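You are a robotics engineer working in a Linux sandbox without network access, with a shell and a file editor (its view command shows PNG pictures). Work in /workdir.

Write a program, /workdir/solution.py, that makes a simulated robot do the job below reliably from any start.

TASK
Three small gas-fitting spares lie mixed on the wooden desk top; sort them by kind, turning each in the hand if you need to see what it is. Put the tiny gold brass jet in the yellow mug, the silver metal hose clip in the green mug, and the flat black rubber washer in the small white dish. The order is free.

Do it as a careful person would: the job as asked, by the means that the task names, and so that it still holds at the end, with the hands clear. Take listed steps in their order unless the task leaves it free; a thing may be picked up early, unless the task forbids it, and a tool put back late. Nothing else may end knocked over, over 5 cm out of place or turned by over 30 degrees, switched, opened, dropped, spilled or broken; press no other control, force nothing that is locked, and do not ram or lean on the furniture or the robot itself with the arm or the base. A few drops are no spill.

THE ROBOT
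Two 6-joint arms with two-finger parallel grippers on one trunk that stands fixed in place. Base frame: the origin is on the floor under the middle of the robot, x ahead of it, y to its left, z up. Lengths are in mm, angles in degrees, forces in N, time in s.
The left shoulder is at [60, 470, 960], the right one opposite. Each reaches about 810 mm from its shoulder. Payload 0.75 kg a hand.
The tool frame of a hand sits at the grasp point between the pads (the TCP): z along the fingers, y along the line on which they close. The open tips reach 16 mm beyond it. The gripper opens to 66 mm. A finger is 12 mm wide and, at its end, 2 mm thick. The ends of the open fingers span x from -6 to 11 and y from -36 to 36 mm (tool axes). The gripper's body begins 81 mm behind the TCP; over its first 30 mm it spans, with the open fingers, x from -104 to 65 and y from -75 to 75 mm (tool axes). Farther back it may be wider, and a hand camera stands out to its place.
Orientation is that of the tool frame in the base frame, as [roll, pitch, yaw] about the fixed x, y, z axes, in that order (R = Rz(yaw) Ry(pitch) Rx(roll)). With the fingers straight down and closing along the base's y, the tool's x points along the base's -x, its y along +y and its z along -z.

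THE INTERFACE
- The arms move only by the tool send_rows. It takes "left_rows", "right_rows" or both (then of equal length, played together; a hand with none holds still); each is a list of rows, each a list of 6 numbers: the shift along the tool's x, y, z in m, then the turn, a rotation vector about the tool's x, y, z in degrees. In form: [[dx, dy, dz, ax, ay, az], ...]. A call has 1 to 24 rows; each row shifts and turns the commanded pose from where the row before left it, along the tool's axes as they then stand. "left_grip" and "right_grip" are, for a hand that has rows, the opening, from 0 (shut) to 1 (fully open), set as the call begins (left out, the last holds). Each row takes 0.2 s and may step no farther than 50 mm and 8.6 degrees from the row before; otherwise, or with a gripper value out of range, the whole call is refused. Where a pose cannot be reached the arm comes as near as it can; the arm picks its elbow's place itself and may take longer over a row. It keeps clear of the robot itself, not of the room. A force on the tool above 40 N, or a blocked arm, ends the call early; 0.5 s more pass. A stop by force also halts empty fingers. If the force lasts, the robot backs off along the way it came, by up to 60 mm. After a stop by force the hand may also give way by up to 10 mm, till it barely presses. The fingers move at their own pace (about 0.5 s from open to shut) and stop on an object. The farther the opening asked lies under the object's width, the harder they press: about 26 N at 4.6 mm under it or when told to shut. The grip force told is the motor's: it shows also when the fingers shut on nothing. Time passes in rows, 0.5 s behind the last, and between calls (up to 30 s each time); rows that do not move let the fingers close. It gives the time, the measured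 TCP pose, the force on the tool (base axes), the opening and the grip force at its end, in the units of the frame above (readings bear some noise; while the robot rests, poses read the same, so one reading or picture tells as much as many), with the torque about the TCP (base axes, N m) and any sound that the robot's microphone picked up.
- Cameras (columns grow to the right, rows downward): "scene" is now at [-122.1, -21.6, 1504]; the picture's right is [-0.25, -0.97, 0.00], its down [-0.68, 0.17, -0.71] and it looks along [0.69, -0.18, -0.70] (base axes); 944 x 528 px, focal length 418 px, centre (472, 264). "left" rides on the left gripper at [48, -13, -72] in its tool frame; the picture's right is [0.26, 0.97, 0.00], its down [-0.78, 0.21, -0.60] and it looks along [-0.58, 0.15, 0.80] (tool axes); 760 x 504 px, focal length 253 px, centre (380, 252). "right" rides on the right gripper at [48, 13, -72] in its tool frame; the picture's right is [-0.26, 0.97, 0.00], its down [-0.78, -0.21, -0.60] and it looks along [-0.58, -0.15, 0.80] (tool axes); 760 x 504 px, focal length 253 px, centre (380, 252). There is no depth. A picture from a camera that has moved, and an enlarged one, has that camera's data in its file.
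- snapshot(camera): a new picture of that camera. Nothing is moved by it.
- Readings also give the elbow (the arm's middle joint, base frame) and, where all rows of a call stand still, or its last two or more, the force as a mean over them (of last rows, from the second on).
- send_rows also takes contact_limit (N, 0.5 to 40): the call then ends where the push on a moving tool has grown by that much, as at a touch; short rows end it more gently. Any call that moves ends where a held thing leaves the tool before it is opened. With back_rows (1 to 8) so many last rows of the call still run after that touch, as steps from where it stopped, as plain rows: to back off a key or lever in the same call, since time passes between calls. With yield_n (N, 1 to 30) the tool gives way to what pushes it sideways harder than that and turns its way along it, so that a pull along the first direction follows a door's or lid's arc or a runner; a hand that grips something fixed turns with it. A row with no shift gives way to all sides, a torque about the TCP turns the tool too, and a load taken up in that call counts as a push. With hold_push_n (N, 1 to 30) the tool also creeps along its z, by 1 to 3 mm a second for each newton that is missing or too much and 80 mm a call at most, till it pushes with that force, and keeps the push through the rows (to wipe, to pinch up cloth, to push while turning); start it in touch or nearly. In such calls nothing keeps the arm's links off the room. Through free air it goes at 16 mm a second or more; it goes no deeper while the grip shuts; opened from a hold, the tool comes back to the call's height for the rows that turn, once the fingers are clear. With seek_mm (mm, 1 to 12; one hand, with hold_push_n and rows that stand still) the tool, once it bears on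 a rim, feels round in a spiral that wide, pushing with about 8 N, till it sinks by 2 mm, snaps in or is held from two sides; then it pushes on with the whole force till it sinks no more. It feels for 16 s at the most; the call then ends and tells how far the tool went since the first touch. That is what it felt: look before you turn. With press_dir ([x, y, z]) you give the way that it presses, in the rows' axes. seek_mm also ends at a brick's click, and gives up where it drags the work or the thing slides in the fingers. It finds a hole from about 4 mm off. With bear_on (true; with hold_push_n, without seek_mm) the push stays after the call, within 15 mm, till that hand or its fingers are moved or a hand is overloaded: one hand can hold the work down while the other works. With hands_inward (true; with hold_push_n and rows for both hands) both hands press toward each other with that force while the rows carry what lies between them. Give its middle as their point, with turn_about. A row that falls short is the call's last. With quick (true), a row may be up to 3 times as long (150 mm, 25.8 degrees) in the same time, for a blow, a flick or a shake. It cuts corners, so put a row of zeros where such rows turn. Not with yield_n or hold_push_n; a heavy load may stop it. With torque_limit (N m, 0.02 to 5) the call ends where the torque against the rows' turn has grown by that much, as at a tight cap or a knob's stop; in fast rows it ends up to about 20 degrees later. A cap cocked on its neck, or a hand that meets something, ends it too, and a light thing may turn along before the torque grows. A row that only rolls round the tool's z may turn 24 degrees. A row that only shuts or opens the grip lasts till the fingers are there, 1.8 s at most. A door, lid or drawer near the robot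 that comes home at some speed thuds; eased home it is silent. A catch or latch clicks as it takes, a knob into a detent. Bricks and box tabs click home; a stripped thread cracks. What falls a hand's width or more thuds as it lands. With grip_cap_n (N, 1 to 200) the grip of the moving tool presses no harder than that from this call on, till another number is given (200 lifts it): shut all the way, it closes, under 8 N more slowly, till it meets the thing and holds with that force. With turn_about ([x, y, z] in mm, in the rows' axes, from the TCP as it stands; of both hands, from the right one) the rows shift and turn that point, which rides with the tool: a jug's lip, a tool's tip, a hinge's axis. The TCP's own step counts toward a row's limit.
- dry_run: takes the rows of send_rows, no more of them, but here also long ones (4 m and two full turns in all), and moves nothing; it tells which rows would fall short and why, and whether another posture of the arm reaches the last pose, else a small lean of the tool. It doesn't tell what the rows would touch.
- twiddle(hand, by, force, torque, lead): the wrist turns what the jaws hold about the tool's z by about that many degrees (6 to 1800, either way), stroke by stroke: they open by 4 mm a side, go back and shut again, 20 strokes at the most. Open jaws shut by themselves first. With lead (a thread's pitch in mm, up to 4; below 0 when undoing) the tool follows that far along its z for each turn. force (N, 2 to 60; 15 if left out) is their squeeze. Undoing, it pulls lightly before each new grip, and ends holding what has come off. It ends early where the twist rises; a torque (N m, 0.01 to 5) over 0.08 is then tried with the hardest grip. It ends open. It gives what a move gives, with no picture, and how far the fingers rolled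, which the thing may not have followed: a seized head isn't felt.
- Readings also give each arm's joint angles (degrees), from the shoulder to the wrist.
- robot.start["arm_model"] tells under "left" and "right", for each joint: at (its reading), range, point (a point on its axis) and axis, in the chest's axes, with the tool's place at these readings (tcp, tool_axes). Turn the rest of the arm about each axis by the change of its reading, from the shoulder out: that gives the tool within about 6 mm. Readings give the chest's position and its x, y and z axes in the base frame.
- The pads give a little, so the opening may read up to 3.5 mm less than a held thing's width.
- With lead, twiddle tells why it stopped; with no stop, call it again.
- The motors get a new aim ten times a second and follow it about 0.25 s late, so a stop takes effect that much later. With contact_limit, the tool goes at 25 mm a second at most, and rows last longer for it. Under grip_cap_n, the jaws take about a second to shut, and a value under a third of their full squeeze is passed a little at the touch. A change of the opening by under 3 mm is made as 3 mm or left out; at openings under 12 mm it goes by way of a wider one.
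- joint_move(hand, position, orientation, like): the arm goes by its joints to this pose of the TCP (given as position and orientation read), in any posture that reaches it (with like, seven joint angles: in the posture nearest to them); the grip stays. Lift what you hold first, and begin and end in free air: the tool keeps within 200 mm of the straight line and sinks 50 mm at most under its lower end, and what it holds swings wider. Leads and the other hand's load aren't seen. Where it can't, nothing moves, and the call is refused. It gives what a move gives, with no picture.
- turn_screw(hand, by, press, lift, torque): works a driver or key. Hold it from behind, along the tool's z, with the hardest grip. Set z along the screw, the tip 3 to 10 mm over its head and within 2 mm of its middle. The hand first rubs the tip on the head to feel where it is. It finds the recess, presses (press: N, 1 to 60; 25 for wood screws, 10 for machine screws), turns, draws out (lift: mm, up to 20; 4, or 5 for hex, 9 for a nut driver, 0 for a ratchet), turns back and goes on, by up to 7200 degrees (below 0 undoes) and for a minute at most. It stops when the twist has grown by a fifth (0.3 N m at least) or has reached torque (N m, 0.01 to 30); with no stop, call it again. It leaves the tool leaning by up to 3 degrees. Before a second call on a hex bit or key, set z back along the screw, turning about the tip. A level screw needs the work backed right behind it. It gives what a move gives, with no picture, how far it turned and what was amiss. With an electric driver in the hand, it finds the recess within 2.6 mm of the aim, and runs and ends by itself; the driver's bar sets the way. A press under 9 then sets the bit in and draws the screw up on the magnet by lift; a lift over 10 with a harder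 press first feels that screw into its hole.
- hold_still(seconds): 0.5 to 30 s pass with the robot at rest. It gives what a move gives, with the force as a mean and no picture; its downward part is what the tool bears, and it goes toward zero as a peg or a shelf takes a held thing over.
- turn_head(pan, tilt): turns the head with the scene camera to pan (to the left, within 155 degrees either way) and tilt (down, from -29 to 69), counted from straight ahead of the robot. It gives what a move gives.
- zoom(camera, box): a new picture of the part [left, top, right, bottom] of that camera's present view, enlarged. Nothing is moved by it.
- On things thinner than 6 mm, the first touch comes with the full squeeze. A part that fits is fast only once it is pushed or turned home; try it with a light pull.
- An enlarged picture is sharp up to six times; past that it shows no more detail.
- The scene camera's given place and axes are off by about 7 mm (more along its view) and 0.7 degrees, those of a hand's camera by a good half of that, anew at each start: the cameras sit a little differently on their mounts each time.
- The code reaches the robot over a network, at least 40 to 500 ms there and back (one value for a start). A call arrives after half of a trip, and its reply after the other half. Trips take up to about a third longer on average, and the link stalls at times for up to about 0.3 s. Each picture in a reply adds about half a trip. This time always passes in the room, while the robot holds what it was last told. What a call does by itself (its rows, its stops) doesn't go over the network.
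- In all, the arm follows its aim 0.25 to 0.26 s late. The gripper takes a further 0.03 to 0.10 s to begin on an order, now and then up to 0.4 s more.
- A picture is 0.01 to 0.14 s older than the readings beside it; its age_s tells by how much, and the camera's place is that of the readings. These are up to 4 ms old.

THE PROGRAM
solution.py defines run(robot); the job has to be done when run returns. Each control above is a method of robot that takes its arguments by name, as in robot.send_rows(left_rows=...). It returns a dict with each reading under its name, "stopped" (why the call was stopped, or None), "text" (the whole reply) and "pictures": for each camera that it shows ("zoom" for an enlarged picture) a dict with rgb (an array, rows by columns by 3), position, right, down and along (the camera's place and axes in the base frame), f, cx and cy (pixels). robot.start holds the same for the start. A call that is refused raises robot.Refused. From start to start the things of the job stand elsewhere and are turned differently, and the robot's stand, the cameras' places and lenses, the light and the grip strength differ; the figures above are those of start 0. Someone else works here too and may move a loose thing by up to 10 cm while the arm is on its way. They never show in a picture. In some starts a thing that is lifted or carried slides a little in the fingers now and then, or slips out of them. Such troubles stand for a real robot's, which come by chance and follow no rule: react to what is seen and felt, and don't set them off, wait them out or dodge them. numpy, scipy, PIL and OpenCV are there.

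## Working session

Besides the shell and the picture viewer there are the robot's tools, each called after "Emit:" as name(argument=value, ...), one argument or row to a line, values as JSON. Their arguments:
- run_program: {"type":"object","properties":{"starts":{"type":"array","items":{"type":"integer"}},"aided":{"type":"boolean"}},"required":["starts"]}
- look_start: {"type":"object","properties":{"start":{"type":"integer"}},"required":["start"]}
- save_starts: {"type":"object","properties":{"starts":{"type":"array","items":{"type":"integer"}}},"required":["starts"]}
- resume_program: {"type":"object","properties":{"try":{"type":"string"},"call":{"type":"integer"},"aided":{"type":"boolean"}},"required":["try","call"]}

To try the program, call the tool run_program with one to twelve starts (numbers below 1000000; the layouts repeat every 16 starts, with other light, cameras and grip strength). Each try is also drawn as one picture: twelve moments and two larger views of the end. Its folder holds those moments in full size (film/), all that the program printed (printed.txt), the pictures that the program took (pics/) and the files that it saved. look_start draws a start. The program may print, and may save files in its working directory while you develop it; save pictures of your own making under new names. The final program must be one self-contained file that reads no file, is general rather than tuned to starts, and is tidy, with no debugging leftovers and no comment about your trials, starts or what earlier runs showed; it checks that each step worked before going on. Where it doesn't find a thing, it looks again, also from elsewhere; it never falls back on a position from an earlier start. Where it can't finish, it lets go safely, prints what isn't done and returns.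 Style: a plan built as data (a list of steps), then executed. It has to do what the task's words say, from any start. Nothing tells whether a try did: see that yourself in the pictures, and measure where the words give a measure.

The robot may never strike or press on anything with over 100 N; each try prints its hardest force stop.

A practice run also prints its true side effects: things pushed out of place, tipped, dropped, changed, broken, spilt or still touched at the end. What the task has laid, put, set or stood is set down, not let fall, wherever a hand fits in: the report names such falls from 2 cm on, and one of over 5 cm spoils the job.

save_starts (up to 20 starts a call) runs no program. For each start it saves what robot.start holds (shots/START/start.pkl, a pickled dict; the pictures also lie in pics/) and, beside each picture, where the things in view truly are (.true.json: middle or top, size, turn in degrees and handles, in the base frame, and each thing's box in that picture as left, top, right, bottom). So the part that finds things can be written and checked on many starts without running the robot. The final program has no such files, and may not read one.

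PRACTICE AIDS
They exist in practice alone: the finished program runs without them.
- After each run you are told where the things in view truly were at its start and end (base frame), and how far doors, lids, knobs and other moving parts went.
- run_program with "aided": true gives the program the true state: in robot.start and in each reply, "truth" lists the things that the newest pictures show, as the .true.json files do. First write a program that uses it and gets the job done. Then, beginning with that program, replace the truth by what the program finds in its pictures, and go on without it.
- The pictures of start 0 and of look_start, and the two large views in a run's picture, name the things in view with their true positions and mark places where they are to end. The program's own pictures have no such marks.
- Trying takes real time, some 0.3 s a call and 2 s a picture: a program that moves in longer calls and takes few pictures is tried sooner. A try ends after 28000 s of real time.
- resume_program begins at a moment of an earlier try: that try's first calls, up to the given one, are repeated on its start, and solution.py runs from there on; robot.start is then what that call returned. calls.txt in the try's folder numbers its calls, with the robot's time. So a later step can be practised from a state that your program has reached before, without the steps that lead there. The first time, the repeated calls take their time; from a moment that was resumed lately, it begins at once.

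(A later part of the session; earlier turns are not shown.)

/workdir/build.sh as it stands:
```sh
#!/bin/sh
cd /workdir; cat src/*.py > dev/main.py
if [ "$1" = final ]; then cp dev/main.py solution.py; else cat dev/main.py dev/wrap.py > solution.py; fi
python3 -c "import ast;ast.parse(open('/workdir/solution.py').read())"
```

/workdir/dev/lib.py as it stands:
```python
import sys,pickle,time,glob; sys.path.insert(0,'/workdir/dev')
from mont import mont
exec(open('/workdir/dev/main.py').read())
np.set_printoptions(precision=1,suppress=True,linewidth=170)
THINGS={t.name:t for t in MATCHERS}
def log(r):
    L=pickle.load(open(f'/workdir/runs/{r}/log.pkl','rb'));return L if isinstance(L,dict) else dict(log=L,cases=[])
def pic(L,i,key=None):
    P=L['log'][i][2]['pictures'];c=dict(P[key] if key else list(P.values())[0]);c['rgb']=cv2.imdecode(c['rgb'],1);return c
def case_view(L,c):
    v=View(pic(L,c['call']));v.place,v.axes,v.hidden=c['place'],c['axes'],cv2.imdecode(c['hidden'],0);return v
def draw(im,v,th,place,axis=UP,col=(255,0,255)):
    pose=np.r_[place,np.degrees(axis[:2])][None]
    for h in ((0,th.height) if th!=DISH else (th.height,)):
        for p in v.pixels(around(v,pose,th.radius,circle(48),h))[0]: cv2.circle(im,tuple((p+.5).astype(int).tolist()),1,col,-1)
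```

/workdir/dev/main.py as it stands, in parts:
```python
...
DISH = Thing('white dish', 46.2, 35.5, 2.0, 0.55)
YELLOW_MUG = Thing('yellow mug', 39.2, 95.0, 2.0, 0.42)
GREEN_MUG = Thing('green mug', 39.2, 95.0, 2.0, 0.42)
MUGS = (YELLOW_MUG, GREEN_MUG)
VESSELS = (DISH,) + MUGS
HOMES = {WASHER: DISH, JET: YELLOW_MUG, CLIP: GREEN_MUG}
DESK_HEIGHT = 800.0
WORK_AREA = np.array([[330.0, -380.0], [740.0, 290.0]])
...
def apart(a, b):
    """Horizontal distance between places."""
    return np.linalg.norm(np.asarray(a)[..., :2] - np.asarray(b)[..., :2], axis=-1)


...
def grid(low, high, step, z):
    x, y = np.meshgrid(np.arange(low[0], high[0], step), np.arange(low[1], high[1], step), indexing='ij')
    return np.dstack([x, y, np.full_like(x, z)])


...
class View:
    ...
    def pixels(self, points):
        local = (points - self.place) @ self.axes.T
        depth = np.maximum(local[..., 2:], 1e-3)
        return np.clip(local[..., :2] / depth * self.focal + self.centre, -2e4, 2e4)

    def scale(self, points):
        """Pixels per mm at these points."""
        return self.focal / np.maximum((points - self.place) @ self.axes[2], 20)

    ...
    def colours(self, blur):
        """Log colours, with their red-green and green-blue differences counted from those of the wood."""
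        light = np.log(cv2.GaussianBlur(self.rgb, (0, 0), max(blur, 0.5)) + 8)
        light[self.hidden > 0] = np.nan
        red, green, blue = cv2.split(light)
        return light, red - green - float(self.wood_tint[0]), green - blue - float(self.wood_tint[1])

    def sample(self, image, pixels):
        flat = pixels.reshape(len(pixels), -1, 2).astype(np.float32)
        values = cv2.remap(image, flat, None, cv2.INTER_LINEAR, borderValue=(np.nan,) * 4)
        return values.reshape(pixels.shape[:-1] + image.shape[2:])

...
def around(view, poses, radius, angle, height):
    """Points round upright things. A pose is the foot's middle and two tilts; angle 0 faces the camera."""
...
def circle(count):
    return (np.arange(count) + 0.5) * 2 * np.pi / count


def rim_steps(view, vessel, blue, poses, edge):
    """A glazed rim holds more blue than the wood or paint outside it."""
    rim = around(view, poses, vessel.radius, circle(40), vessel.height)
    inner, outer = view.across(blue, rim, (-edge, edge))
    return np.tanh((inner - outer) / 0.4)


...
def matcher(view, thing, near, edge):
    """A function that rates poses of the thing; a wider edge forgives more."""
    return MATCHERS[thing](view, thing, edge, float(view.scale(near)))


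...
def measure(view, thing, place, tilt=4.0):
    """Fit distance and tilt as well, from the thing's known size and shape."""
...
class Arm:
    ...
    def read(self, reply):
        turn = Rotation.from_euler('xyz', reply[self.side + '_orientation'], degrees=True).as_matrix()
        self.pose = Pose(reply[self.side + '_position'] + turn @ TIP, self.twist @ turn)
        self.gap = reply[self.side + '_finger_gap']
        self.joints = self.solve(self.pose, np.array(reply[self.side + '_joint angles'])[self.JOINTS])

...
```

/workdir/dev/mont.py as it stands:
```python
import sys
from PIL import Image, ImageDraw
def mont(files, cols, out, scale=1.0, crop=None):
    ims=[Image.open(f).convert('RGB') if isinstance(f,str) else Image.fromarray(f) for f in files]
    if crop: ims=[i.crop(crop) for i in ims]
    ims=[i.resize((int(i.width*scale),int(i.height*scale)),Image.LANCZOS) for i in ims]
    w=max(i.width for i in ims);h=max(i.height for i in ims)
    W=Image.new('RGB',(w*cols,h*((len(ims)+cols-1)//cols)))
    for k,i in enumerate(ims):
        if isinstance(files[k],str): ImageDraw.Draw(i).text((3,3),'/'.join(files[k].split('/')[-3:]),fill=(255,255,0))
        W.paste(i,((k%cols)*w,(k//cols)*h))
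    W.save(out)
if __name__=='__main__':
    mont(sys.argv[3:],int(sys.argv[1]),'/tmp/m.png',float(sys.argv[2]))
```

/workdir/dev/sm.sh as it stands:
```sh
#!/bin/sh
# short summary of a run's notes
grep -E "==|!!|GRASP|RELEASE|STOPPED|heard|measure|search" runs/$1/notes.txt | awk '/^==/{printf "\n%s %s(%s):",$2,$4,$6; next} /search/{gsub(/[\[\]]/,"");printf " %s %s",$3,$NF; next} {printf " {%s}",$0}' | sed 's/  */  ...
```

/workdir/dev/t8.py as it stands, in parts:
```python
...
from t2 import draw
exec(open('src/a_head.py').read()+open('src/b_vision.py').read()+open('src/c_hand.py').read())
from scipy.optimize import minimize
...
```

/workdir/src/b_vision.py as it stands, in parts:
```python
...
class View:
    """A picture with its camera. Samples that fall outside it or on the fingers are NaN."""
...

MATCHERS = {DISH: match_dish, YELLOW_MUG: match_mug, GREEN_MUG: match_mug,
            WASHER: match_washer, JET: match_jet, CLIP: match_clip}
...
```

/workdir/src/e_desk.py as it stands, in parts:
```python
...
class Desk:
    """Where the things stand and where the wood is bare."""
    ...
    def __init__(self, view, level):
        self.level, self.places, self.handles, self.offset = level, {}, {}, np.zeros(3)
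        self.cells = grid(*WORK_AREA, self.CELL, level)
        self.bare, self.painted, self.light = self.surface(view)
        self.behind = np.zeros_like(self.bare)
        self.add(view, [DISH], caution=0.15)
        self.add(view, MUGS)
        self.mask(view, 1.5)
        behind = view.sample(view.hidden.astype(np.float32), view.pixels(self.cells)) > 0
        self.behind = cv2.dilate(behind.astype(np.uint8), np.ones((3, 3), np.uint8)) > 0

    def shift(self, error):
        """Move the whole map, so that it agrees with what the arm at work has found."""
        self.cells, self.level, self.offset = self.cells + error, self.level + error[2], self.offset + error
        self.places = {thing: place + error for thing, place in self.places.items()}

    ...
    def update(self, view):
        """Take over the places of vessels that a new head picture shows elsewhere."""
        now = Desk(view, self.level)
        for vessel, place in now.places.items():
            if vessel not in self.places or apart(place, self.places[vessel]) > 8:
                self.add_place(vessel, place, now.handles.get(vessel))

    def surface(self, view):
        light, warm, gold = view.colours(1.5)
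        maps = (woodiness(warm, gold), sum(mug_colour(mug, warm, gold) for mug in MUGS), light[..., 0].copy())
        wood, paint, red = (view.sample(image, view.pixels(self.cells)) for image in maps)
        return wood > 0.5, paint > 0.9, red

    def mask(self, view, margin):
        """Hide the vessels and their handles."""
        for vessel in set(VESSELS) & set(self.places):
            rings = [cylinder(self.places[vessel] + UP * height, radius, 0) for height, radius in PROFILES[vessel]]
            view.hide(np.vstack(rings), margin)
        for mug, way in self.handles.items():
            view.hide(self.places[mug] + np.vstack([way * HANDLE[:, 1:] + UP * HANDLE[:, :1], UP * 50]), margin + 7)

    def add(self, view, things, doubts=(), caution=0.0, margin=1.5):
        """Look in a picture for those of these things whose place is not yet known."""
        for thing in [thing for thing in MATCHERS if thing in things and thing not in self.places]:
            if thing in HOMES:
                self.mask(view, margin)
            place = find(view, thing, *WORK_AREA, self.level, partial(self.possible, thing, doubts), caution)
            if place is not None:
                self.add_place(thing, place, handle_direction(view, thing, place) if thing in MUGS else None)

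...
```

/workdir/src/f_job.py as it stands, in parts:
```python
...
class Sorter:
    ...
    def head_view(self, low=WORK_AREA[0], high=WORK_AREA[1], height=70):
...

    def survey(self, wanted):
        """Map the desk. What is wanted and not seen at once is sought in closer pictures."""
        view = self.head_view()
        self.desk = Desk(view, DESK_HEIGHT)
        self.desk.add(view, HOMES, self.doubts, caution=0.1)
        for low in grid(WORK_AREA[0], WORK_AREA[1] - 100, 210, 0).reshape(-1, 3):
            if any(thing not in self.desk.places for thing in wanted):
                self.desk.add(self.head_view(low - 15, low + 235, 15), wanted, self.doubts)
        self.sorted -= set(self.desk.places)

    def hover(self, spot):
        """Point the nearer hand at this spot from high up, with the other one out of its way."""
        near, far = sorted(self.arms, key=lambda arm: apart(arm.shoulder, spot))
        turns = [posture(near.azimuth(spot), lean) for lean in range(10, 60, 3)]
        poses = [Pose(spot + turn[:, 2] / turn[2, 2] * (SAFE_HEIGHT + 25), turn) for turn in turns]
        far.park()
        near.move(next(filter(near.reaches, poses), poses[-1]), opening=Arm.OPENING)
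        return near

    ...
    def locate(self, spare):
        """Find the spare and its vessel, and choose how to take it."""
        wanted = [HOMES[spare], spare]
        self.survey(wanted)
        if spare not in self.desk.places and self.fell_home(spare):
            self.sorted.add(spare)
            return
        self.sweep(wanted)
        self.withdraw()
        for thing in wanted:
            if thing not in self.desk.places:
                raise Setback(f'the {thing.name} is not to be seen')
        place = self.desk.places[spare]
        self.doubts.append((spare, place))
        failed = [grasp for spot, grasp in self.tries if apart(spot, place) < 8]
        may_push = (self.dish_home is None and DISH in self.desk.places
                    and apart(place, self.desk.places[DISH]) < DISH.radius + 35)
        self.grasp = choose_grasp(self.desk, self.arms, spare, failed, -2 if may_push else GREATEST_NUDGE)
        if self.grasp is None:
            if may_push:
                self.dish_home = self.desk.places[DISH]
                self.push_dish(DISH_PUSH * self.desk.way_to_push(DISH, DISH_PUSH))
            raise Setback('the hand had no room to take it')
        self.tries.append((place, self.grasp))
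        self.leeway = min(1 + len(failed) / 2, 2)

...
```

View /tmp/m2.png

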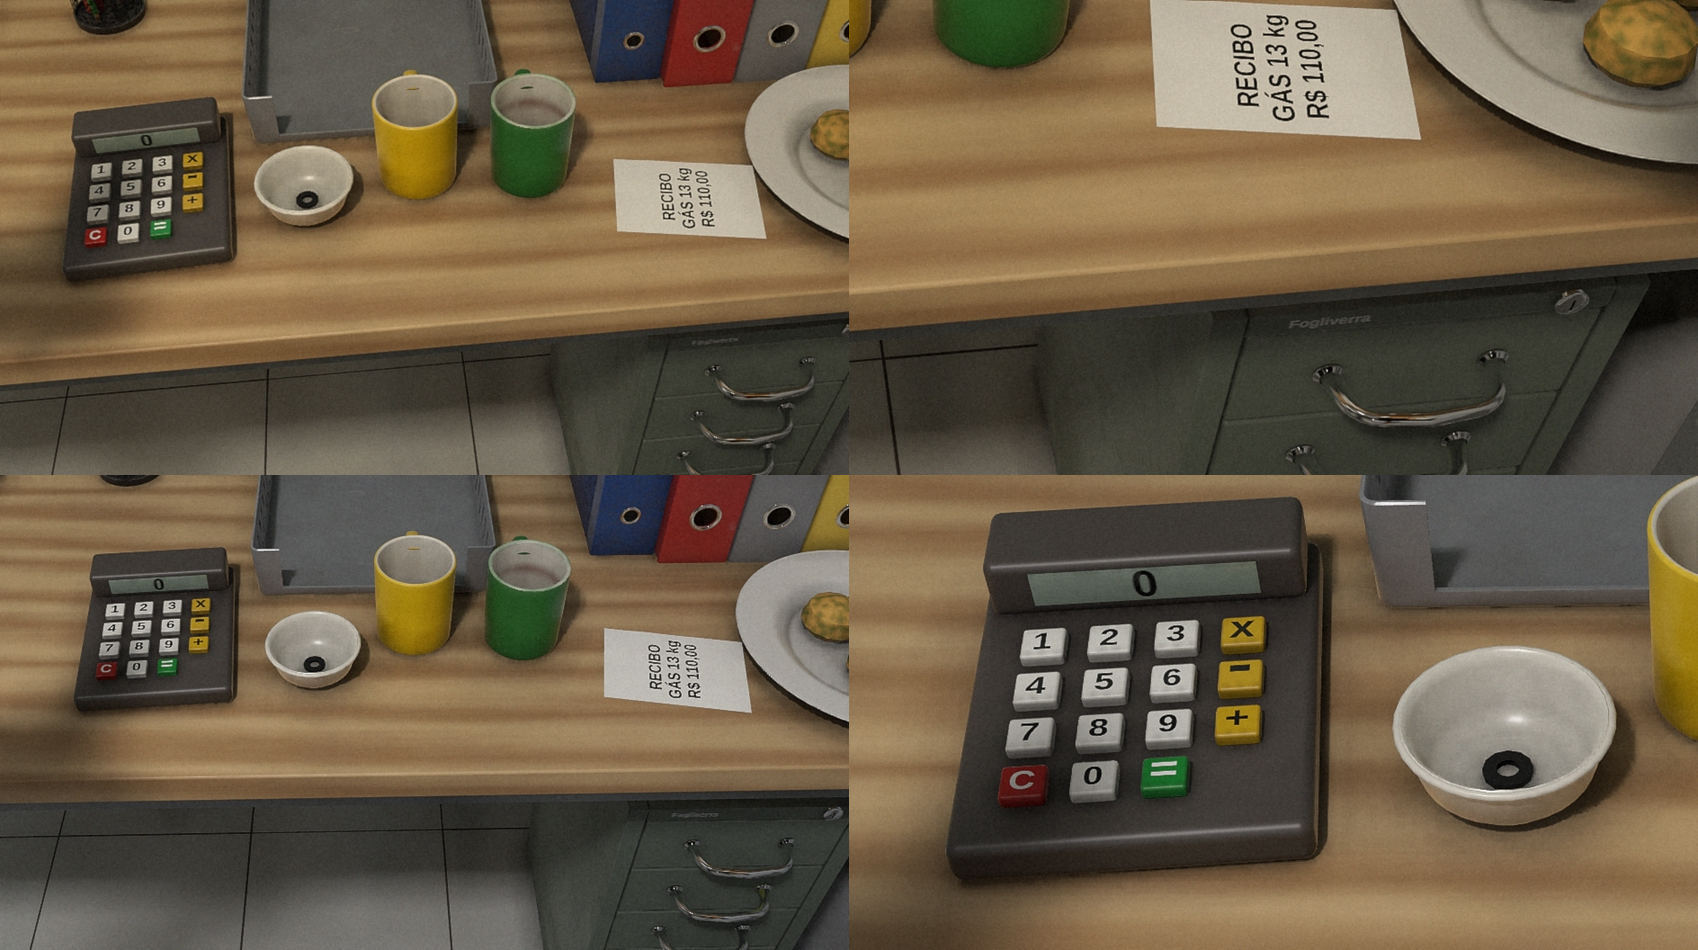

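```bash
cd /workdir; dev/sm.sh 028_start177; echo; grep -n -E "==|!!|STOP|heard|pic call" runs/028_start177/notes.txt | sed -n 20,60p | tr '\n' ' ' | sed 's/  */ /g'; ls runs/028_start177 runs/028_start177/film
```

```text
free_hands washer(0):
locate washer(4): dish 0.94 mug 0.86 mug 0.80 washer 0.96 jet 0.75 clip 0.69 washer 0.00 { GRASP left swivel 0 lean 9 knee 60 clear 17.2 handles [0, 174]}
approach washer(7): washer 0.93 washer 0.96 washer 0.94 washer 0.94 washer 0.94 washer 0.96
land washer(22): washer 0.94
grip washer(30):
carry washer(33): dish 0.41 mug 0.86 mug 0.81 { RELEASE lean 17 entry [-2.3 1.9 43.5] deep [-2.3 1.9 7.5]} { STOPPED stopped in row 8 (left hand): the held thing left the tool; the comman} {!! SETBACK it slipped out of the fingers}
free_hands jet(35):
locate jet(38): dish 0.95 mug 0.86 mug 0.80 washer 0.82 jet 0.75 clip 0.73 washer 0.00 { GRASP right swivel -75 lean 9 knee 60 clear 17.2 handles [0, 174]}
approach jet(39): jet 0.69 jet 0.74 jet 0.69 jet 0.75 jet 0.78 jet 0.80
land jet(54): jet 0.82
grip jet(65):
carry jet(67): dish 0.95 mug 0.49 mug 0.04 { RELEASE lean 38 entry [-13.2 -10.6 109. ] deep [ 5.1 4.1 79. ]} mug 0.75 { measure yellow mug [594.6 -44.8 803. ] [-1. 0.9] 0.76}
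put jet(71): mug 0.72 { measure yellow mug [594.5 -45. 803.1] [-1.1 1. ] 0.75}
confirm jet(77):
free_hands clip(78):
locate clip(80): dish 0.95 mug 0.86 mug 0.81 washer 0.82 jet 0.12 clip 0.71 washer 0.00 { GRASP right swivel -60 lean 24 knee 60 clear 12.7 handles [0, 174]}
approach clip(81): clip 0.85 washer 0.23 clip 0.74 washer 0.00 clip 0.80 washer 0.13 clip 0.74 washer 0.23 clip 0.79 washer 0.46 clip 0.79 washer 0.00
land clip(96): clip 0.83 washer 0.00
grip clip(107):
carry clip(109): dish 0.95 mug 0.10 mug 0.10 { RELEASE lean 20 entry [ -6.7 -4.6 109. ] deep [ 3.5 2.4 75. ]} mug 0.56 { measure green mug [ 514.7 -155.3 804.4] [-0.1 -2.4] 0.61}
put clip(112): mug 0.58 { measure green mug [ 514.7 -156.4 804.3] [-0.1 -1.6] 0.61}
confirm clip(118):
inspect -(119): dish 0.94 mug 0.86 mug 0.81 washer 0.82 jet 0.11 clip 0.36
tidy -(122):
free_hands washer(122):
locate washer(122): dish 0.95 mug 0.86 mug 0.81 washer 0.82 jet 0.10 clip 0.34 { GRASP left swivel 30 lean 15 knee 60 clear 17.0 handles [0, 174]}
approach washer(123): washer 0.81 washer 0.81 washer 0.81 washer 0.81 washer 0.80 washer 0.90
land washer(138): washer 0.80 washer 0.79 washer 0.79 washer 0.81 washer 0.81
grip washer(193):
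carry washer(196): dish 0.39 mug 0.61 mug 0.80 { RELEASE lean 21 entry [ 0. 0. 43.5] deep [0. 0. 7.5]} dish 0.90 { measure white dish [545.4 79.2 801.4] [-0.8 -0.6] 0.90}
put washer(199): dish 0.94 { measure white dish [545.3 78.1 801.1] [-2.2 -0.5] 0.96}
confirm washer(205): washer 0.83
inspect -(206): dish 0.94 mug 0.86 mug 0.81 washer 0.47 jet 0.11 clip 0.35
tidy -(209):
66:== carry rubber washer call 33 t 36.5 67: [pic call 34 zoom] 73: STOPPED stopped in row 8 (left hand): the held thing left the tool; the comman 74:!! SETBACK it slipped out of the fingers 75:== free_hands brass jet call 35 t 40.0 78:== locate brass jet call 38 t 47.5 79: [pic call 39 zoom] 88:== approach brass jet call 39 t 47.5 90: [pic call 41 zoom] 93: [pic call 42 zoom] 97: [pic call 44 zoom] 101: [pic call 45 zoom] 104: [pic call 47 zoom] 108: [pic call 48 zoom] 111: [pic call 50 zoom] 115: [pic call 51 zoom] 118: [pic call 53 zoom] 122: [pic call 54 zoom] 124:== land brass jet call 54 t 61.7 136: [pic call 65 zoom] 139:== grip brass jet call 65 t 75.8 140: [pic call 66 zoom] 142:== carry brass jet call 67 t 77.4 143: [pic call 68 zoom] 150: [pic call 71 snapshot] 153:== put brass jet call 71 t 86.5 155: [pic call 73 snapshot] 161:== confirm brass jet call 77 t 96.3 162:== free_hands hose clip call 78 t 97.5 165:== locate hose clip call 80 t 103.7 166: [pic call 81 zoom] 175:== approach hose clip call 81 t 103.7 177: [pic call 83 zoom] 181: [pic call 84 zoom] 186: [pic call 86 zoom] 191: [pic call 87 zoom] 194: [pic call 89 zoom] 199: [pic call 90 zoom] 202: [pic call 92 zoom] 207: [pic call 93 zoom] 210: [pic call 95 zoom] runs/028_start177:
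calls.txt
film
film.png
log.pkl
notes.txt
pics
printed.txt
solution.py

runs/028_start177/film:
00_0s.png
01_15s.png
02_34s.png
03_54s.png
04_71s.png
05_91s.png
06_118s.png
07_142s.png
08_169s.png
09_198s.png
10_234s.png
11_270s.png
```

```bash
cd /workdir; awk '/== locate rubber washer call 122/,0' runs/028_start177/notes.txt | cut -c1-175 | grep -E "==|TOUCH|search rubber|pic call|gap" | awk '!/move#/ || NR%6==0' | head -70; cd dev; python3 - <<'E'
from lib import *
L=log('028_start177')
for i,(n,k,r) in enumerate(L['log']):
    t=[x for x in r.get('truth',[]) if 'washer' in x['name']]
    if t and i in (30,33,34,35,39,123,138,149,160,171,182,192,193,194,195,196,199,202,203,204,205,206,209): print(i,n,r.get('left_finger_gap'),t[0])
E
```

```text
== locate rubber washer call 122 t 157.5
  [pic call 123 zoom]
  search rubber washer [460.5  25.8 800. ] 0.82
== approach rubber washer call 123 t 157.5
  [pic call 125 zoom]
  search rubber washer [472.1  27.7 800. ] 0.81
  [pic call 126 zoom]
  search rubber washer [460.5  25.7 800. ] 0.81
  [pic call 128 zoom]
  search rubber washer [471.2  27.6 800. ] 0.81
  [pic call 129 zoom]
  [pic call 131 zoom]
  search rubber washer [469.6  26.4 800. ] 0.81
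  [pic call 132 zoom]
  move#133 l to [465.2  26.2 837.8] d [ -1.7  -1.4 -23.1] off [ 0.4 -1.7  4.3] rot [-0.7 -0.3  0. ] gap 36.9 F [ 2.6 -3.3  5.7] lag [ 0.16 -0.17 -0.14 -0.44 -0.21  0.14]
  [pic call 134 zoom]
  search rubber washer [469.   24.8 799.8] 0.80
  [pic call 135 zoom]
  [pic call 137 zoom]
  search rubber washer [475.5  23.8 800.8] 0.90
  [pic call 138 zoom]
== land rubber washer call 138 t 175.0
  move#142 l to [460.7  26.7 820.8] d [-0.7  0.7 -4. ] off [-1.2  1.6 -3.5] rot [0.4 0.5 0.3] gap 36.9 F [ 2.  -0.1  4.2] lag [ 0.11 -0.61 -0.01 -0.2  -0.47 -0.01]
  move#148 l to [460.7  26.7 799.8] d [ 2.1 -1.2 -1.7] off [-1.1  0.4  1.9] rot [0.4 0.3 0. ] gap 36.9 F [-7.7  7.8  8.6] lag [-0.25 -0.29  0.26 -0.17 -1.    0.31]
  TOUCH 801.7
  [pic call 152 zoom]
  search rubber washer [467.1  24.4 801.7] 0.80
  move#158 l to [464.1  25.4 803.2] d [ 1.4 -0.7 -3.5] off [ 0.7 -2.1  0.6] rot [-0.3 -0.1 -0.3] gap 36.9 F [ 3.3 -3.7  4.5] lag [ 0.03 -0.26 -0.38 -0.2   0.02  0.22]
  TOUCH 801.8
  [pic call 163 zoom]
  search rubber washer [466.4  25.  801.8] 0.79
  move#168 l to [463.4  26.  806.8] d [1.1 1.2 1.7] off [ 1.2 -1.   1.6] rot [-0.4 -0.3  0. ] gap 36.9 F [ 19.  -23.8  -3.3] lag [-0.31 -3.46  0.51  0.   -0.34 -0.26]
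  TOUCH 801.7
  [pic call 174 zoom]
  search rubber washer [476.4  23.9 801.7] 0.79
  move#178 l to [473.4  24.9 806.7] d [ 0.9 -3.3  2.9] off [ 0.7 -0.3 -0.4] rot [-0.1 -0.  -0.1] gap 36.9 F [-15.7  19.    1.6] lag [ 0.13 -0.72 -0.47  0.01 -0.33  0.33]
  TOUCH 801.7
  [pic call 184 zoom]
  search rubber washer [475.2  24.7 801.7] 0.81
  move#188 l to [472.2  25.7 803.2] d [-0.2 -0.3 -3.5] off [-0.2  1.   0. ] rot [-0.   0.  -0.1] gap 36.9 F [-7.3  7.6  3.4] lag [ 0.12  0.   -1.09 -0.03  0.24 -0.08]
  TOUCH 801.6
  [pic call 193 zoom]
  search rubber washer [475.4  24.4 801.6] 0.81
== grip rubber washer call 193 t 247.6
  [pic call 194 zoom]
== carry rubber washer call 196 t 250.4
  [pic call 197 zoom]
  move#198 l to [553.8  78.  851.1] d [81.5 53.1 49.4] off [-1.7  1.5 -4.9] rot [0.6 0.6 0. ] gap 18.3 F [-19.9  15.4   0.9] lag [-0.19 -0.73 -0.45  0.12 -0.28 -0.3 ]
  [pic call 199 snapshot]
== put rubber washer call 199 t 254.1
  [pic call 201 snapshot]
  move#203 l to [544.9  78.8 808.9] d [ 1.3 -0.4 -3.6] off [-1.2  0.5 -1.2] rot [ 0.4  0.1 -0.1] gap 18.3 F [ 1.7 -2.4  6.3] lag [-0.26 -0.73  0.59  0.27 -0.82 -0.03]
== confirm rubber washer call 205 t 262.5
  [pic call 206 zoom]
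  search rubber washer [539.4  84.5 806.9] 0.83
== inspect - - call 206 t 262.5
  move#207 l to [546.6  79.7 937. ] d [ 0.   0.  90.1] off [ 0.2 -0.5  1.2] rot [-0.1 -0.  -0.1] gap 27.3 F [ 0.2  0.7 -8.2] lag [-0.05 -3.4  -0.09  0.07 -0.29 -0.15]
  [pic call 209 zoom]
  search rubber washer [672.8 154.7 800. ] 0.47
== tidy - - call 209 t 269.6
30 zoom None {'name': 'gas washer', 'centre': [468.0, 113.0, 801.0], 'size': [22.0, 22.0, 3.0], 'yaw': -8.0, 'tilt': 0, 'foot_top_z': [800.0, 803.0]}
33 send_rows 19.8 {'name': 'gas washer', 'centre': [470.0, 111.0, 802.0], 'size': [22.0, 22.0, 3.0], 'yaw': -19.0, 'tilt': 1, 'foot_top_z': [800.0, 803.0]}
34 zoom None {'name': 'gas washer', 'centre': [470.0, 111.0, 802.0], 'size': [22.0, 22.0, 3.0], 'yaw': -19.0, 'tilt': 1, 'foot_top_z': [800.0, 803.0]}
35 send_rows 0.0 {'name': 'gas washer', 'centre': [465.0, 27.0, 810.0], 'size': [22.0, 22.0, 3.0], 'yaw': -105.0, 'tilt': 90, 'foot_top_z': [796.0, 825.0]}
39 zoom None {'name': 'gas washer', 'centre': [465.0, 27.0, 810.0], 'size': [22.0, 22.0, 3.0], 'yaw': -105.0, 'tilt': 90, 'foot_top_z': [796.0, 825.0]}
123 zoom None {'name': 'gas washer', 'centre': [465.0, 27.0, 810.0], 'size': [22.0, 22.0, 3.0], 'yaw': -105.0, 'tilt': 90, 'foot_top_z': [796.0, 825.0]}
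138 zoom None {'name': 'gas washer', 'centre': [465.0, 27.0, 810.0], 'size': [22.0, 22.0, 3.0], 'yaw': -105.0, 'tilt': 90, 'foot_top_z': [796.0, 825.0]}
149 send_rows 36.6 {'name': 'gas washer', 'centre': [465.0, 27.0, 810.0], 'size': [22.0, 22.0, 3.0], 'yaw': -105.0, 'tilt': 90, 'foot_top_z': [796.0, 825.0]}
160 send_rows 36.9 {'name': 'gas washer', 'centre': [465.0, 27.0, 810.0], 'size': [22.0, 22.0, 3.0], 'yaw': -105.0, 'tilt': 90, 'foot_top_z': [796.0, 825.0]}
171 send_rows 36.6 {'name': 'gas washer', 'centre': [465.0, 27.0, 810.0], 'size': [22.0, 22.0, 3.0], 'yaw': -105.0, 'tilt': 90, 'foot_top_z': [796.0, 825.0]}
182 send_rows 37.2 {'name': 'gas washer', 'centre': [465.0, 27.0, 810.0], 'size': [22.0, 22.0, 3.0], 'yaw': -105.0, 'tilt': 90, 'foot_top_z': [796.0, 825.0]}
192 send_rows 37.2 {'name': 'gas washer', 'centre': [465.0, 27.0, 810.0], 'size': [22.0, 22.0, 3.0], 'yaw': -105.0, 'tilt': 90, 'foot_top_z': [796.0, 825.0]}
193 zoom None {'name': 'gas washer', 'centre': [465.0, 27.0, 810.0], 'size': [22.0, 22.0, 3.0], 'yaw': -105.0, 'tilt': 90, 'foot_top_z': [796.0, 825.0]}
194 zoom None {'name': 'gas washer', 'centre': [465.0, 27.0, 810.0], 'size': [22.0, 22.0, 3.0], 'yaw': -105.0, 'tilt': 90, 'foot_top_z': [796.0, 825.0]}
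195 send_rows 18.3 {'name': 'gas washer', 'centre': [464.0, 28.0, 810.0], 'size': [22.0, 22.0, 3.0], 'yaw': -102.0, 'tilt': 90, 'foot_top_z': [796.0, 825.0]}
196 send_rows 18.3 {'name': 'gas washer', 'centre': [464.0, 28.0, 810.0], 'size': [22.0, 22.0, 3.0], 'yaw': -102.0, 'tilt': 90, 'foot_top_z': [796.0, 825.0]}
199 snapshot None {'name': 'gas washer', 'centre': [545.0, 85.0, 855.0], 'size': [22.0, 22.0, 3.0], 'yaw': -125.0, 'tilt': 95, 'foot_top_z': [841.0, 870.0]}
202 send_rows 18.3 {'name': 'gas washer', 'centre': [537.0, 85.0, 821.0], 'size': [22.0, 22.0, 3.0], 'yaw': -125.0, 'tilt': 96, 'foot_top_z': [807.0, 836.0]}
203 send_rows 18.3 {'name': 'gas washer', 'centre': [537.0, 85.0, 816.0], 'size': [22.0, 22.0, 3.0], 'yaw': -125.0, 'tilt': 96, 'foot_top_z': [801.0, 830.0]}
204 send_rows 27.3 {'name': 'gas washer', 'centre': [538.0, 85.0, 814.0], 'size': [22.0, 22.0, 3.0], 'yaw': -124.0, 'tilt': 92, 'foot_top_z': [800.0, 829.0]}
205 send_rows 27.3 {'name': 'gas washer', 'centre': [538.0, 84.0, 814.0], 'size': [22.0, 22.0, 3.0], 'yaw': -123.0, 'tilt': 90, 'foot_top_z': [800.0, 829.0]}
206 zoom None {'name': 'gas washer', 'centre': [538.0, 84.0, 814.0], 'size': [22.0, 22.0, 3.0], 'yaw': -123.0, 'tilt': 90, 'foot_top_z': [800.0, 829.0]}
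209 zoom None {'name': 'gas washer', 'centre': [538.0, 84.0, 814.0], 'size': [22.0, 22.0, 3.0], 'yaw': -123.0, 'tilt': 90, 'foot_top_z': [800.0, 829.0]}
```

```bash
cd /workdir; python3 - <<'E'
import re
p='src/e_desk.py'; s=open(p).read()
old=s[s.index("        self.bare, self.painted, self.light"):s.index("    def shift(self, error):")]
new='''        self.bare, _, self.light = self.surface(view)
        self.behind = np.zeros_like(self.bare)
        self.add(view, [DISH], caution=0.15)
        self.add(view, MUGS)

    def note_hidden(self, view):
        """Mark the part of the desk that lies behind the vessels in this picture."""
        self.mask(view, 1.5)
        behind = view.sample(view.hidden.astype(np.float32), view.pixels(self.cells)) > 0
        self.behind = cv2.dilate(behind.astype(np.uint8), np.ones((3, 3), np.uint8)) > 0

'''
s=s.replace(old,new)
s=s.replace('''        """Take over the places of vessels that a new head picture shows elsewhere."""
        now = Desk(view, self.level)
        for vessel, place in now.places.items():
            if vessel not in self.places or apart(place, self.places[vessel]) > 8:''','''        """Take over the places of vessels that a new head picture shows to have been moved."""
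        now = Desk(view, self.level)
        for vessel, place in now.places.items():
            if vessel not in self.places or 8 < apart(place, self.places[vessel]) < 130:''')
open(p,'w').write(s)
p='src/f_job.py'; s=open(p).read()
old=s[s.index("    def survey(self, wanted):"):s.index("    def hover(self, spot):")]
new='''    def look_closer(self, wanted):
        """Seek what is not yet on the map in enlarged head pictures."""
        for low in grid(WORK_AREA[0], WORK_AREA[1] - 100, 210, 0).reshape(-1, 3):
            if any(thing not in self.desk.places for thing in wanted):
                self.desk.add(self.head_view(low - 15, low + 235, 15), wanted, self.doubts)

    def survey(self, spares):
        """Map the desk. The vessels come first, so that a spare inside one is not taken to lie on the desk."""
        view = self.head_view()
        self.desk = Desk(view, DESK_HEIGHT)
        self.look_closer(VESSELS)
        self.desk.note_hidden(view)
        self.desk.add(view, HOMES, self.doubts, caution=0.1)
        self.look_closer(spares)
        self.sorted -= set(self.desk.places)

'''
s=s.replace(old,new)
s=s.replace('''        wanted = [HOMES[spare], spare]
        self.survey(wanted)
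''','''        wanted = [HOMES[spare], spare]
        self.survey([spare])
''')
open(p,'w').write(s)
E
./build.sh; cd dev; python3 - <<'E'
# distribution of the dish's scores in head pictures over the logged runs: true against false
from lib import *
import os,re
T,F=[],[]
for r in sorted(os.listdir('../runs')):
    if not re.match(r'02[1-8]_',r) or not os.path.exists(f'../runs/{r}/log.pkl'): continue
    L=log(r); truth={}
    tr=[]
    for n,k,rep in L['log']:
        for t in rep.get('truth',[]) or []: truth[t['name']]=t['centre']
        tr.append(dict(truth))
    for c in L['cases']:
        if c['thing']!='white dish' or c['found'] is None or c['place'][2]<1400: continue
        d=tr[c['call']].get('small dish')
        if d is None: continue
        box=L['log'][c['call']][1].get('box'); w=box[2]-box[0] if box else 0
        (T if apart(c['found'],d)<45 else F).append((round(c['match'],2),r,c['call'],w,tuple(np.round(c['found'][:2]).astype(int).tolist())))
print(len(T),len(F)); print(sorted(F)[::-1][:25]); print(np.percentile([t[0] for t in T],[0,1,5,10,25,50]).round(2).tolist())
E
```

```text
428 58
[(0.72, '028_start187', 128, 367, (709, -169)), (0.48, '022_start160', 34, 286, (660, -46)), (0.48, '021_start137', 72, 330, (540, 214)), (0.47, '028_start176', 172, 338, (655, -46)), (0.46, '028_start187', 147, 157, (634, 225)), (0.46, '026_start167', 38, 372, (567, 224)), (0.45, '028_start183', 148, 157, (520, -278)), (0.44, '028_start183', 158, 157, (519, -278)), (0.44, '028_start183', 153, 157, (519, -278)), (0.44, '022_start153', 43, 288, (497, -315)), (0.44, '021_start137', 41, 330, (491, -305)), (0.43, '028_start187', 177, 177, (546, -322)), (0.43, '028_start187', 163, 177, (546, -322)), (0.43, '028_start187', 142, 177, (546, -322)), (0.43, '022_start153', 83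, 288, (560, 237)), (0.42, '028_start187', 184, 177, (546, -322)), (0.42, '028_start187', 170, 177, (546, -322)), (0.42, '028_start187', 8, 177, (546, -322)), (0.42, '026_start168', 35, 338, (510, 186)), (0.42, '026_start166', 93, 360, (497, -315)), (0.41, '028_start185', 50, 364, (489, -308)), (0.41, '028_start177', 34, 283, (497, -311)), (0.41, '026_start169', 94, 372, (557, 236)), (0.4, '026_start169', 46, 372, (502, -315)), (0.39, '028_start177', 197, 283, (507, -312))]
[0.18, 0.33, 0.53, 0.66, 0.91, 0.94]
```

```bash
cd /workdir; python3 - <<'E'
p='src/e_desk.py'; s=open(p).read()
s=s.replace('''        self.add(view, [DISH], caution=0.15)
        self.add(view, MUGS)
''','''        self.add(view, MUGS)
        self.add(view, [DISH], caution=0.15)
''')
s=s.replace('''            if thing in HOMES:
                self.mask(view, margin)''','''            if thing not in MUGS:
                self.mask(view, margin)''')
open(p,'w').write(s)
p='src/b_vision.py'; s=open(p).read()
s=s.replace("MATCHERS = {DISH: match_dish, YELLOW_MUG: match_mug, GREEN_MUG: match_mug,","MATCHERS = {YELLOW_MUG: match_mug, GREEN_MUG: match_mug, DISH: match_dish,")
open(p,'w').write(s)
E
grep -n "desk.update\|watch_desk\|shows_elsewhere" src/*.py; ./build.sh; cd dev; cat > ov.py <<'E'
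# replay the overview pictures of logged runs through the survey's first stage
from lib import *
import os,re
_s=search; last={}
def search(view,thing,places,step):
    r=_s(view,thing,places,step); last[thing.name]=r.match; return r
import lib; lib.search=search
names={'small dish':DISH}
for r in sorted(os.listdir('../runs')):
    if not re.match(sys.argv[1],r) or not os.path.exists(f'../runs/{r}/log.pkl'): continue
    L=log(r)
    calls=sorted({c['call'] for c in L['cases'] if c['thing']=='hose clip' and c['place'][2]>1400 and (c['high']-c['low'])[1]>500})
    out=[]
    for i in calls[:1]+calls[-1:]:
        old=[c['match'] for c in L['cases'] if c['call']==i and c['thing']=='white dish']
        v=View(pic(L,i)); d=Desk(v,DESK_HEIGHT)
        out.append('%.2f->%.2f'%(old[0] if old else -1,last['white dish']))
    print(r,*out,end=' | ',flush=True)
E
time python3 ov.py '02[168]_'
```

```text
src/e_desk.py:113:    def shows_elsewhere(self, view, spare):
src/f_job.py:110:    def watch_desk(self, spare=None):
src/f_job.py:113:        if self.desk.changed_area(view) > 500 * self.leeway or (spare and self.desk.shows_elsewhere(view, spare)):
src/f_job.py:229:        self.watch_desk(spare)
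src/f_job.py:234:            self.watch_desk()
src/f_job.py:259:        self.watch_desk()
src/f_job.py:307:            desk.update(self.desk_view())
021_start102 0.95->0.95 0.94->0.94 | 021_start113 0.95->0.95 0.95->0.95 | 021_start114 0.96->0.96 0.96->0.96 | 021_start115 0.95->0.95 0.95->0.95 | 021_start116 0.96->0.96 0.96->0.96 | 021_start119 0.95->0.95 0.95->0.95 | 021_start123 0.94->0.94 0.94->0.94 | 021_start125 0.95->0.95 0.95->0.95 | 021_start127 0.92->0.92 0.92->0.92 | 021_start134 0.94->0.94 0.94->0.94 | 021_start137 0.96->0.96 0.96->0.96 | 021_start139 0.95->0.95 0.95->0.95 | 026_start161 0.91->0.92 0.91->0.91 | 026_start162 0.93->0.93 0.93->0.93 | 026_start163 0.94->0.94 0.94->0.94 | 026_start164 0.96->0.96 0.96->0.96 | 026_start165 0.96->0.96 0.96->0.96 | 026_start166 0.96->0.96 0.96->0.96 | 026_start167 0.96->0.96 0.96->0.96 | 026_start168 0.92->0.92 0.91->0.91 | 026_start169 0.95->0.95 0.95->0.95 | 026_start171 0.94->0.94 0.94->0.94 | 026_start173 0.95->0.95 0.95->0.95 | 026_start175 0.94->0.94 0.94->0.94 | 028_start176 0.96->0.96 0.96->0.96 | 028_start177 0.94->0.94 0.94->0.94 | 028_start183 0.56->0.56 0.53->0.53 | 028_start185 0.97->0.97 0.97->0.97 | 028_start187 0.67->0.67 0.68->0.68 | 028_start189 0.93->0.93 0.93->0.93 | 028_start190 0.95->0.95 0.94->0.94 | 028_start191 0.94->0.94 0.94->0.94 | 028_start205 0.95->0.95 0.95->0.95 | 028_start221 0.95->0.95 0.95->0.95 | 
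real	0m31.839s
user	0m31.844s
sys	0m0.797s
```

```bash
cd /workdir/dev; cat > dd.py <<'E'
from lib import *
import os,re
for r in sys.argv[1:]:
    L=log(r)
    for c in [c for c in L['cases'] if c['thing']=='white dish' and c['found'] is not None and c['match']>0.5][:3]:
        v=View(pic(L,c['call'])); v.place,v.axes=c['place'],c['axes']
        poses=np.r_[c['found'],0,0][None]; sc=float(v.scale(c['found']))
        light,warm,gold=v.colours(0.7*sc)
        ins=v.pixels(around(v,poses,DISH.radius*np.tile([0.4,0.8],12),circle(24),DISH.height))
        w,g=v.sample(warm,ins)[0],v.sample(gold,ins)[0]
        rs=rim_steps(v,DISH,light[...,2].copy(),poses,2.0)[0]
        print(r,c['call'],'%.2f'%c['match'],'tint %.2f %.2f'%v.wood_tint,'warm',np.round(np.nanpercentile(w,[10,50,90]),2).tolist(),'gold',np.round(np.nanpercentile(g,[10,50,90]),2).tolist(),'rim %.2f'%np.nanmean(rs))
E
python3 dd.py 028_start183 028_start187 028_start176 028_start189 026_start161 026_start168 021_start127 2>&1 | sed 's/\(\.[0-9][0-9]\)[0-9]*/\1/g'
```

```text
028_start183 7 0.56 tint 0.23 0.39 warm [-0.18, -0.17, -0.16] gold [-0.25, -0.24, -0.23] rim 0.56
028_start183 9 0.84 tint 0.23 0.39 warm [-0.18, -0.17, -0.16] gold [-0.26, -0.26, -0.22] rim 0.92
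028_start183 38 0.87 tint 0.15 0.31 warm [-0.18, -0.15, -0.12] gold [-0.29, -0.23, -0.19] rim 0.71
028_start187 7 0.67 tint 0.20 0.31 warm [-0.17, -0.17, -0.16] gold [-0.25, -0.24, -0.23] rim 0.68
028_start187 12 0.72 tint 0.19 0.32 warm [-0.17, -0.17, -0.16] gold [-0.25, -0.25, -0.24] rim 0.72
028_start187 42 0.89 tint 0.21 0.31 warm [-0.16, -0.15, -0.12] gold [-0.23, -0.21, -0.18] rim 0.61
028_start176 7 0.96 tint 0.21 0.38 warm [-0.17, -0.17, -0.16] gold [-0.25, -0.24, -0.22] rim 0.96
028_start176 22 0.96 tint 0.21 0.38 warm [-0.17, -0.17, -0.16] gold [-0.25, -0.24, -0.22] rim 0.96
028_start176 48 0.96 tint 0.21 0.37 warm [-0.17, -0.16, -0.16] gold [-0.24, -0.24, -0.22] rim 0.96
028_start189 7 0.93 tint 0.22 0.33 warm [-0.17, -0.17, -0.16] gold [-0.24, -0.24, -0.23] rim 0.93
028_start189 36 0.78 tint 0.22 0.33 warm [-0.17, -0.17, -0.16] gold [-0.24, -0.24, -0.22] rim 0.78
028_start189 38 0.73 tint 0.19 0.32 warm [-0.16, -0.16, -0.15] gold [-0.26, -0.23, -0.19] rim 0.63
026_start161 7 0.91 tint 0.26 0.39 warm [-0.18, -0.17, -0.16] gold [-0.25, -0.24, -0.22] rim 0.92
026_start161 37 0.53 tint 0.26 0.39 warm [-0.19, -0.17, -0.15] gold [-0.31, -0.23, -0.21] rim 0.53
026_start161 39 0.95 tint 0.26 0.39 warm [-0.17, -0.15, -0.12] gold [-0.27, -0.22, -0.2] rim 0.77
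026_start168 7 0.92 tint 0.21 0.32 warm [-0.17, -0.17, -0.16] gold [-0.24, -0.23, -0.21] rim 0.92
026_start168 37 0.97 tint 0.19 0.32 warm [-0.18, -0.16, -0.14] gold [-0.25, -0.23, -0.2] rim 0.78
026_start168 48 0.91 tint 0.21 0.32 warm [-0.17, -0.17, -0.16] gold [-0.25, -0.23, -0.21] rim 0.92
021_start127 7 0.92 tint 0.16 0.32 warm [-0.17, -0.17, -0.16] gold [-0.24, -0.24, -0.22] rim 0.92
021_start127 19 0.92 tint 0.16 0.32 warm [-0.17, -0.17, -0.16] gold [-0.24, -0.24, -0.22] rim 0.93
021_start127 42 0.92 tint 0.16 0.33 warm [-0.17, -0.17, -0.16] gold [-0.24, -0.24, -0.22] rim 0.93
```

```bash
cd /workdir/dev; python3 - <<'E'
from lib import *
np.set_printoptions(precision=2,suppress=True,linewidth=170)
for r in ('028_start183','028_start187'):
    L=log(r); c=[c for c in L['cases'] if c['thing']=='white dish'][0]
    v=View(pic(L,c['call']))
    for edge in (5.0,2.0):
        f=matcher(v,DISH,c['found'],edge)
        P=grid(c['found'][:2]-[12,4],c['found'][:2]+[8,4.1],2,800)
        print(r,edge,'x from',P[0,0,0]);print(f(np.pad(P.reshape(-1,3),((0,0),(0,2)))).reshape(P.shape[:2]).T)
    best=measure(v,DISH,c['found']); print(best)
E
```

```text
028_start183 5.0 x from 574.356254204882
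[[0.47 0.48 0.49 0.53 0.6  0.66 0.67 0.63 0.57 0.51]
 [0.49 0.5  0.53 0.6  0.73 0.82 0.83 0.78 0.68 0.57]
 [0.49 0.51 0.56 0.65 0.79 0.88 0.89 0.85 0.76 0.62]
 [0.47 0.51 0.56 0.65 0.76 0.86 0.88 0.85 0.74 0.61]
 [0.42 0.47 0.53 0.61 0.69 0.75 0.77 0.73 0.65 0.56]]
028_start183 2.0 x from 574.356254204882
[[0.24 0.21 0.21 0.27 0.32 0.3  0.28 0.26 0.26 0.29]
 [0.26 0.27 0.27 0.34 0.39 0.37 0.34 0.28 0.26 0.31]
 [0.27 0.25 0.27 0.36 0.43 0.47 0.56 0.4  0.32 0.34]
 [0.22 0.23 0.25 0.33 0.41 0.43 0.44 0.39 0.35 0.36]
 [0.19 0.19 0.21 0.24 0.27 0.32 0.35 0.34 0.32 0.28]]
Sighting(place=array([556.03,  60.57, 829.73]), axis=array([-0.02, -0.01,  1.  ]), match=0.9630181312561035)
028_start187 5.0 x from 589.9010716870853
[[0.48 0.49 0.51 0.55 0.61 0.66 0.67 0.63 0.58 0.52]
 [0.49 0.51 0.55 0.62 0.72 0.79 0.81 0.77 0.67 0.56]
 [0.49 0.53 0.58 0.67 0.78 0.85 0.86 0.84 0.75 0.61]
 [0.46 0.53 0.58 0.67 0.77 0.85 0.87 0.84 0.74 0.61]
 [0.39 0.47 0.55 0.62 0.7  0.76 0.78 0.74 0.66 0.57]]
028_start187 2.0 x from 589.9010716870853
[[0.23 0.22 0.21 0.26 0.34 0.32 0.32 0.27 0.23 0.22]
 [0.27 0.28 0.27 0.33 0.39 0.41 0.4  0.3  0.26 0.25]
 [0.25 0.23 0.28 0.38 0.45 0.53 0.68 0.43 0.3  0.28]
 [0.19 0.19 0.25 0.34 0.43 0.46 0.48 0.4  0.34 0.31]
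 [0.14 0.16 0.2  0.24 0.28 0.34 0.36 0.33 0.29 0.22]]
Sighting(place=array([574.54,  53.72, 826.2 ]), axis=array([-0.02, -0.01,  1.  ]), match=0.9437776565551758)
```

```bash
cd /workdir/dev; cat > dz.py <<'E'
from lib import *
import os,re
seen=set();Z=[]
for r in sorted(os.listdir('../runs'))[::-1]:
    if not re.match(r'0(1[5-9]|2\d)_',r) or not os.path.exists(f'../runs/{r}/log.pkl'): continue
    st=r.split('start')[1]
    if st in seen: continue
    L=log(r)
    cs=[c for c in L['cases'] if c['thing']=='white dish' and c['place'][2]>1400]
    tr=[t for t in L['log'][0][2].get('truth',[]) if t['name']=='small dish']
    if not cs or not tr or cs[0]['call']>10: continue
    seen.add(st); c=cs[0]; v=View(pic(L,c['call']))
    m=measure(v,DISH,c['found'],tilt=1.0)
    ms=[c2['match'] for c2 in L['cases'] if c2['call']==c['call'] and 'mug' in c2['thing']]
    Z.append(m.place[2]-800)
    print(st,'%.2f'%c['match'],'dz %.0f'%Z[-1],'err',np.round(c['found'][:2]-tr[0]['centre'][:2]).astype(int).tolist(),'mugs %.2f %.2f'%tuple(ms[:2]),end=' | ',flush=True)
print(); print(np.mean(Z),np.std(Z),np.round(np.sort(Z)).astype(int).tolist())
E
time python3 dz.py
```

```text
221 0.95 dz 8 err [2, -11] mugs 0.86 0.85 | 205 0.95 dz 2 err [7, 2] mugs 0.89 0.85 | 191 0.94 dz 9 err [5, 1] mugs 0.83 0.85 | 190 0.95 dz 8 err [-12, -1] mugs 0.88 0.86 | 189 0.93 dz 15 err [8, -10] mugs 0.85 0.85 | 187 0.67 dz 32 err [13, -5] mugs 0.59 0.62 | 185 0.97 dz -4 err [-7, 11] mugs 0.85 0.85 | 183 0.56 dz 34 err [26, -6] mugs 0.53 0.60 | 177 0.94 dz 11 err [-4, -1] mugs 0.86 0.80 | 176 0.96 dz 2 err [-12, 5] mugs 0.88 0.78 | 173 0.95 dz 9 err [1, -12] mugs 0.86 0.80 | 175 0.94 dz 1 err [6, 18] mugs 0.90 0.86 | 171 0.94 dz 8 err [7, -10] mugs 0.88 0.87 | 169 0.95 dz 14 err [-3, -1] mugs 0.82 0.82 |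 168 0.92 dz 20 err [4, 12] mugs 0.70 0.77 | 167 0.96 dz 10 err [-13, -1] mugs 0.86 0.85 | 166 0.96 dz 11 err [0, 5] mugs 0.85 0.86 | 165 0.96 dz -0 err [-14, 3] mugs 0.88 0.86 | 164 0.96 dz 1 err [2, -15] mugs 0.89 0.87 | 163 0.94 dz 14 err [0, 0] mugs 0.75 0.85 | 162 0.93 dz 13 err [5, -4] mugs 0.84 0.84 | 161 0.91 dz 18 err [1, -18] mugs 0.79 0.75 | 155 0.96 dz -5 err [-23, -6] mugs 0.86 0.84 | 160 0.95 dz 9 err [-4, -5] mugs 0.87 0.76 | 159 0.94 dz 10 err [-12, 0] mugs 0.84 0.85 | 158 0.92 dz 17 err [-1, -7] mugs 0.70 0.78 | 157 0.89 dz 20 err [12, -3] mugs 0.75 0.79 | 156 0.96 dz -3 err [-4, -9] mugs 0.88 0.86 | 154 0.97 dz 7 err [-5, 1] mugs 0.87 0.86 | 153 0.94 dz 19 err [4, 8] mugs 0.77 0.80 | 152 0.96 dz 9 err [-6, -4] mugs 0.87 0.86 | 151 0.90 dz 21 err [9, -6] mugs 0.74 0.75 | 150 0.94 dz 16 err [12, -6] mugs 0.80 0.78 | 134 0.94 dz 17 err [-2, 17] mugs 0.77 0.80 | 139 0.95 dz 3 err [-4, 2] mugs 0.88 0.86 | 137 0.96 dz -17 err [-17, 1] mugs 0.75 0.76 | 127 0.92 dz 12 err [5, -2] mugs 0.82 0.85 | 125 0.95 dz 6 err [3, -5] mugs 0.87 0.86 | 123 0.94 dz 11 err [0, 6] mugs 0.86 0.84 | 119 0.95 dz 13 err [-4, 11] mugs 0.85 0.85 | 116 0.96 dz -10 err [-19, 10] mugs 0.83 0.83 | 115 0.95 dz 6 err [-12, 4] mugs 0.81 0.88 | 114 0.96 dz -4 err [-25, 6] mugs 0.86 0.86 | 113 0.95 dz 6 err [-3, -10] mugs 0.88 0.82 | 102 0.95 dz 14 err [5, -8] mugs 0.78 0.79 | 112 0.96 dz -14 err [-22, -1] mugs 0.82 0.73 | 111 0.87 dz 22 err [4, -7] mugs 0.69 0.78 | 110 0.94 dz 9 err [0, -2] mugs 0.87 0.87 | 109 0.95 dz 9 err [6, 0] mugs 0.87 0.86 | 108 0.94 dz 7 err [-8, 7] mugs 0.87 0.83 | 107 0.84 dz 21 err [24, -8] mugs 0.79 0.79 | 106 0.96 dz 6 err [-11, -3] mugs 0.88 0.87 | 105 0.97 dz -1 err [-6, -14] mugs 0.88 0.86 | 104 0.97 dz 6 err [-16, 5] mugs 0.86 0.86 | 103 0.95 dz 14 err [12,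 -2] mugs 0.83 0.83 | 101 0.96 dz 8 err [-1, -4] mugs 0.88 0.86 | 30 0.79 dz 25 err [8, 8] mugs 0.62 0.75 | 25 0.97 dz 1 err [-23, 5] mugs 0.87 0.87 | 22 0.95 dz 12 err [-4, 5] mugs 0.82 0.84 | 14 0.89 dz 20 err [8, 8] mugs 0.67 0.78 | 13 0.94 dz 13 err [-4, -7] mugs 0.82 0.82 | 8 0.94 dz 17 err [-6, 6] mugs 0.77 0.81 | 7 0.96 dz 9 err [5, 3] mugs 0.88 0.86 | 5 0.95 dz 7 err [18, -6] mugs 0.88 0.85 | 4 0.83 dz 25 err [3, 8] mugs 0.66 0.72 | 10 0.96 dz 8 err [-4, -4] mugs 0.88 0.87 | 
9.602637987960438 9.397738376445286 [-17, -14, -10, -5, -4, -4, -3, -1, 0, 1, 1, 1, 2, 2, 3, 6, 6, 6, 6, 6, 7, 7, 7, 8, 8, 8, 8, 8, 9, 9, 9, 9, 9, 9, 9, 10, 10, 11, 11, 11, 12, 12, 13, 13, 13, 14, 14, 14, 14, 15, 16, 17, 17, 17, 18, 19, 20, 20, 20, 21, 21, 22, 25, 25, 32, 34]
real	0m7.195s
user	0m6.409s
sys	0m0.851s
```

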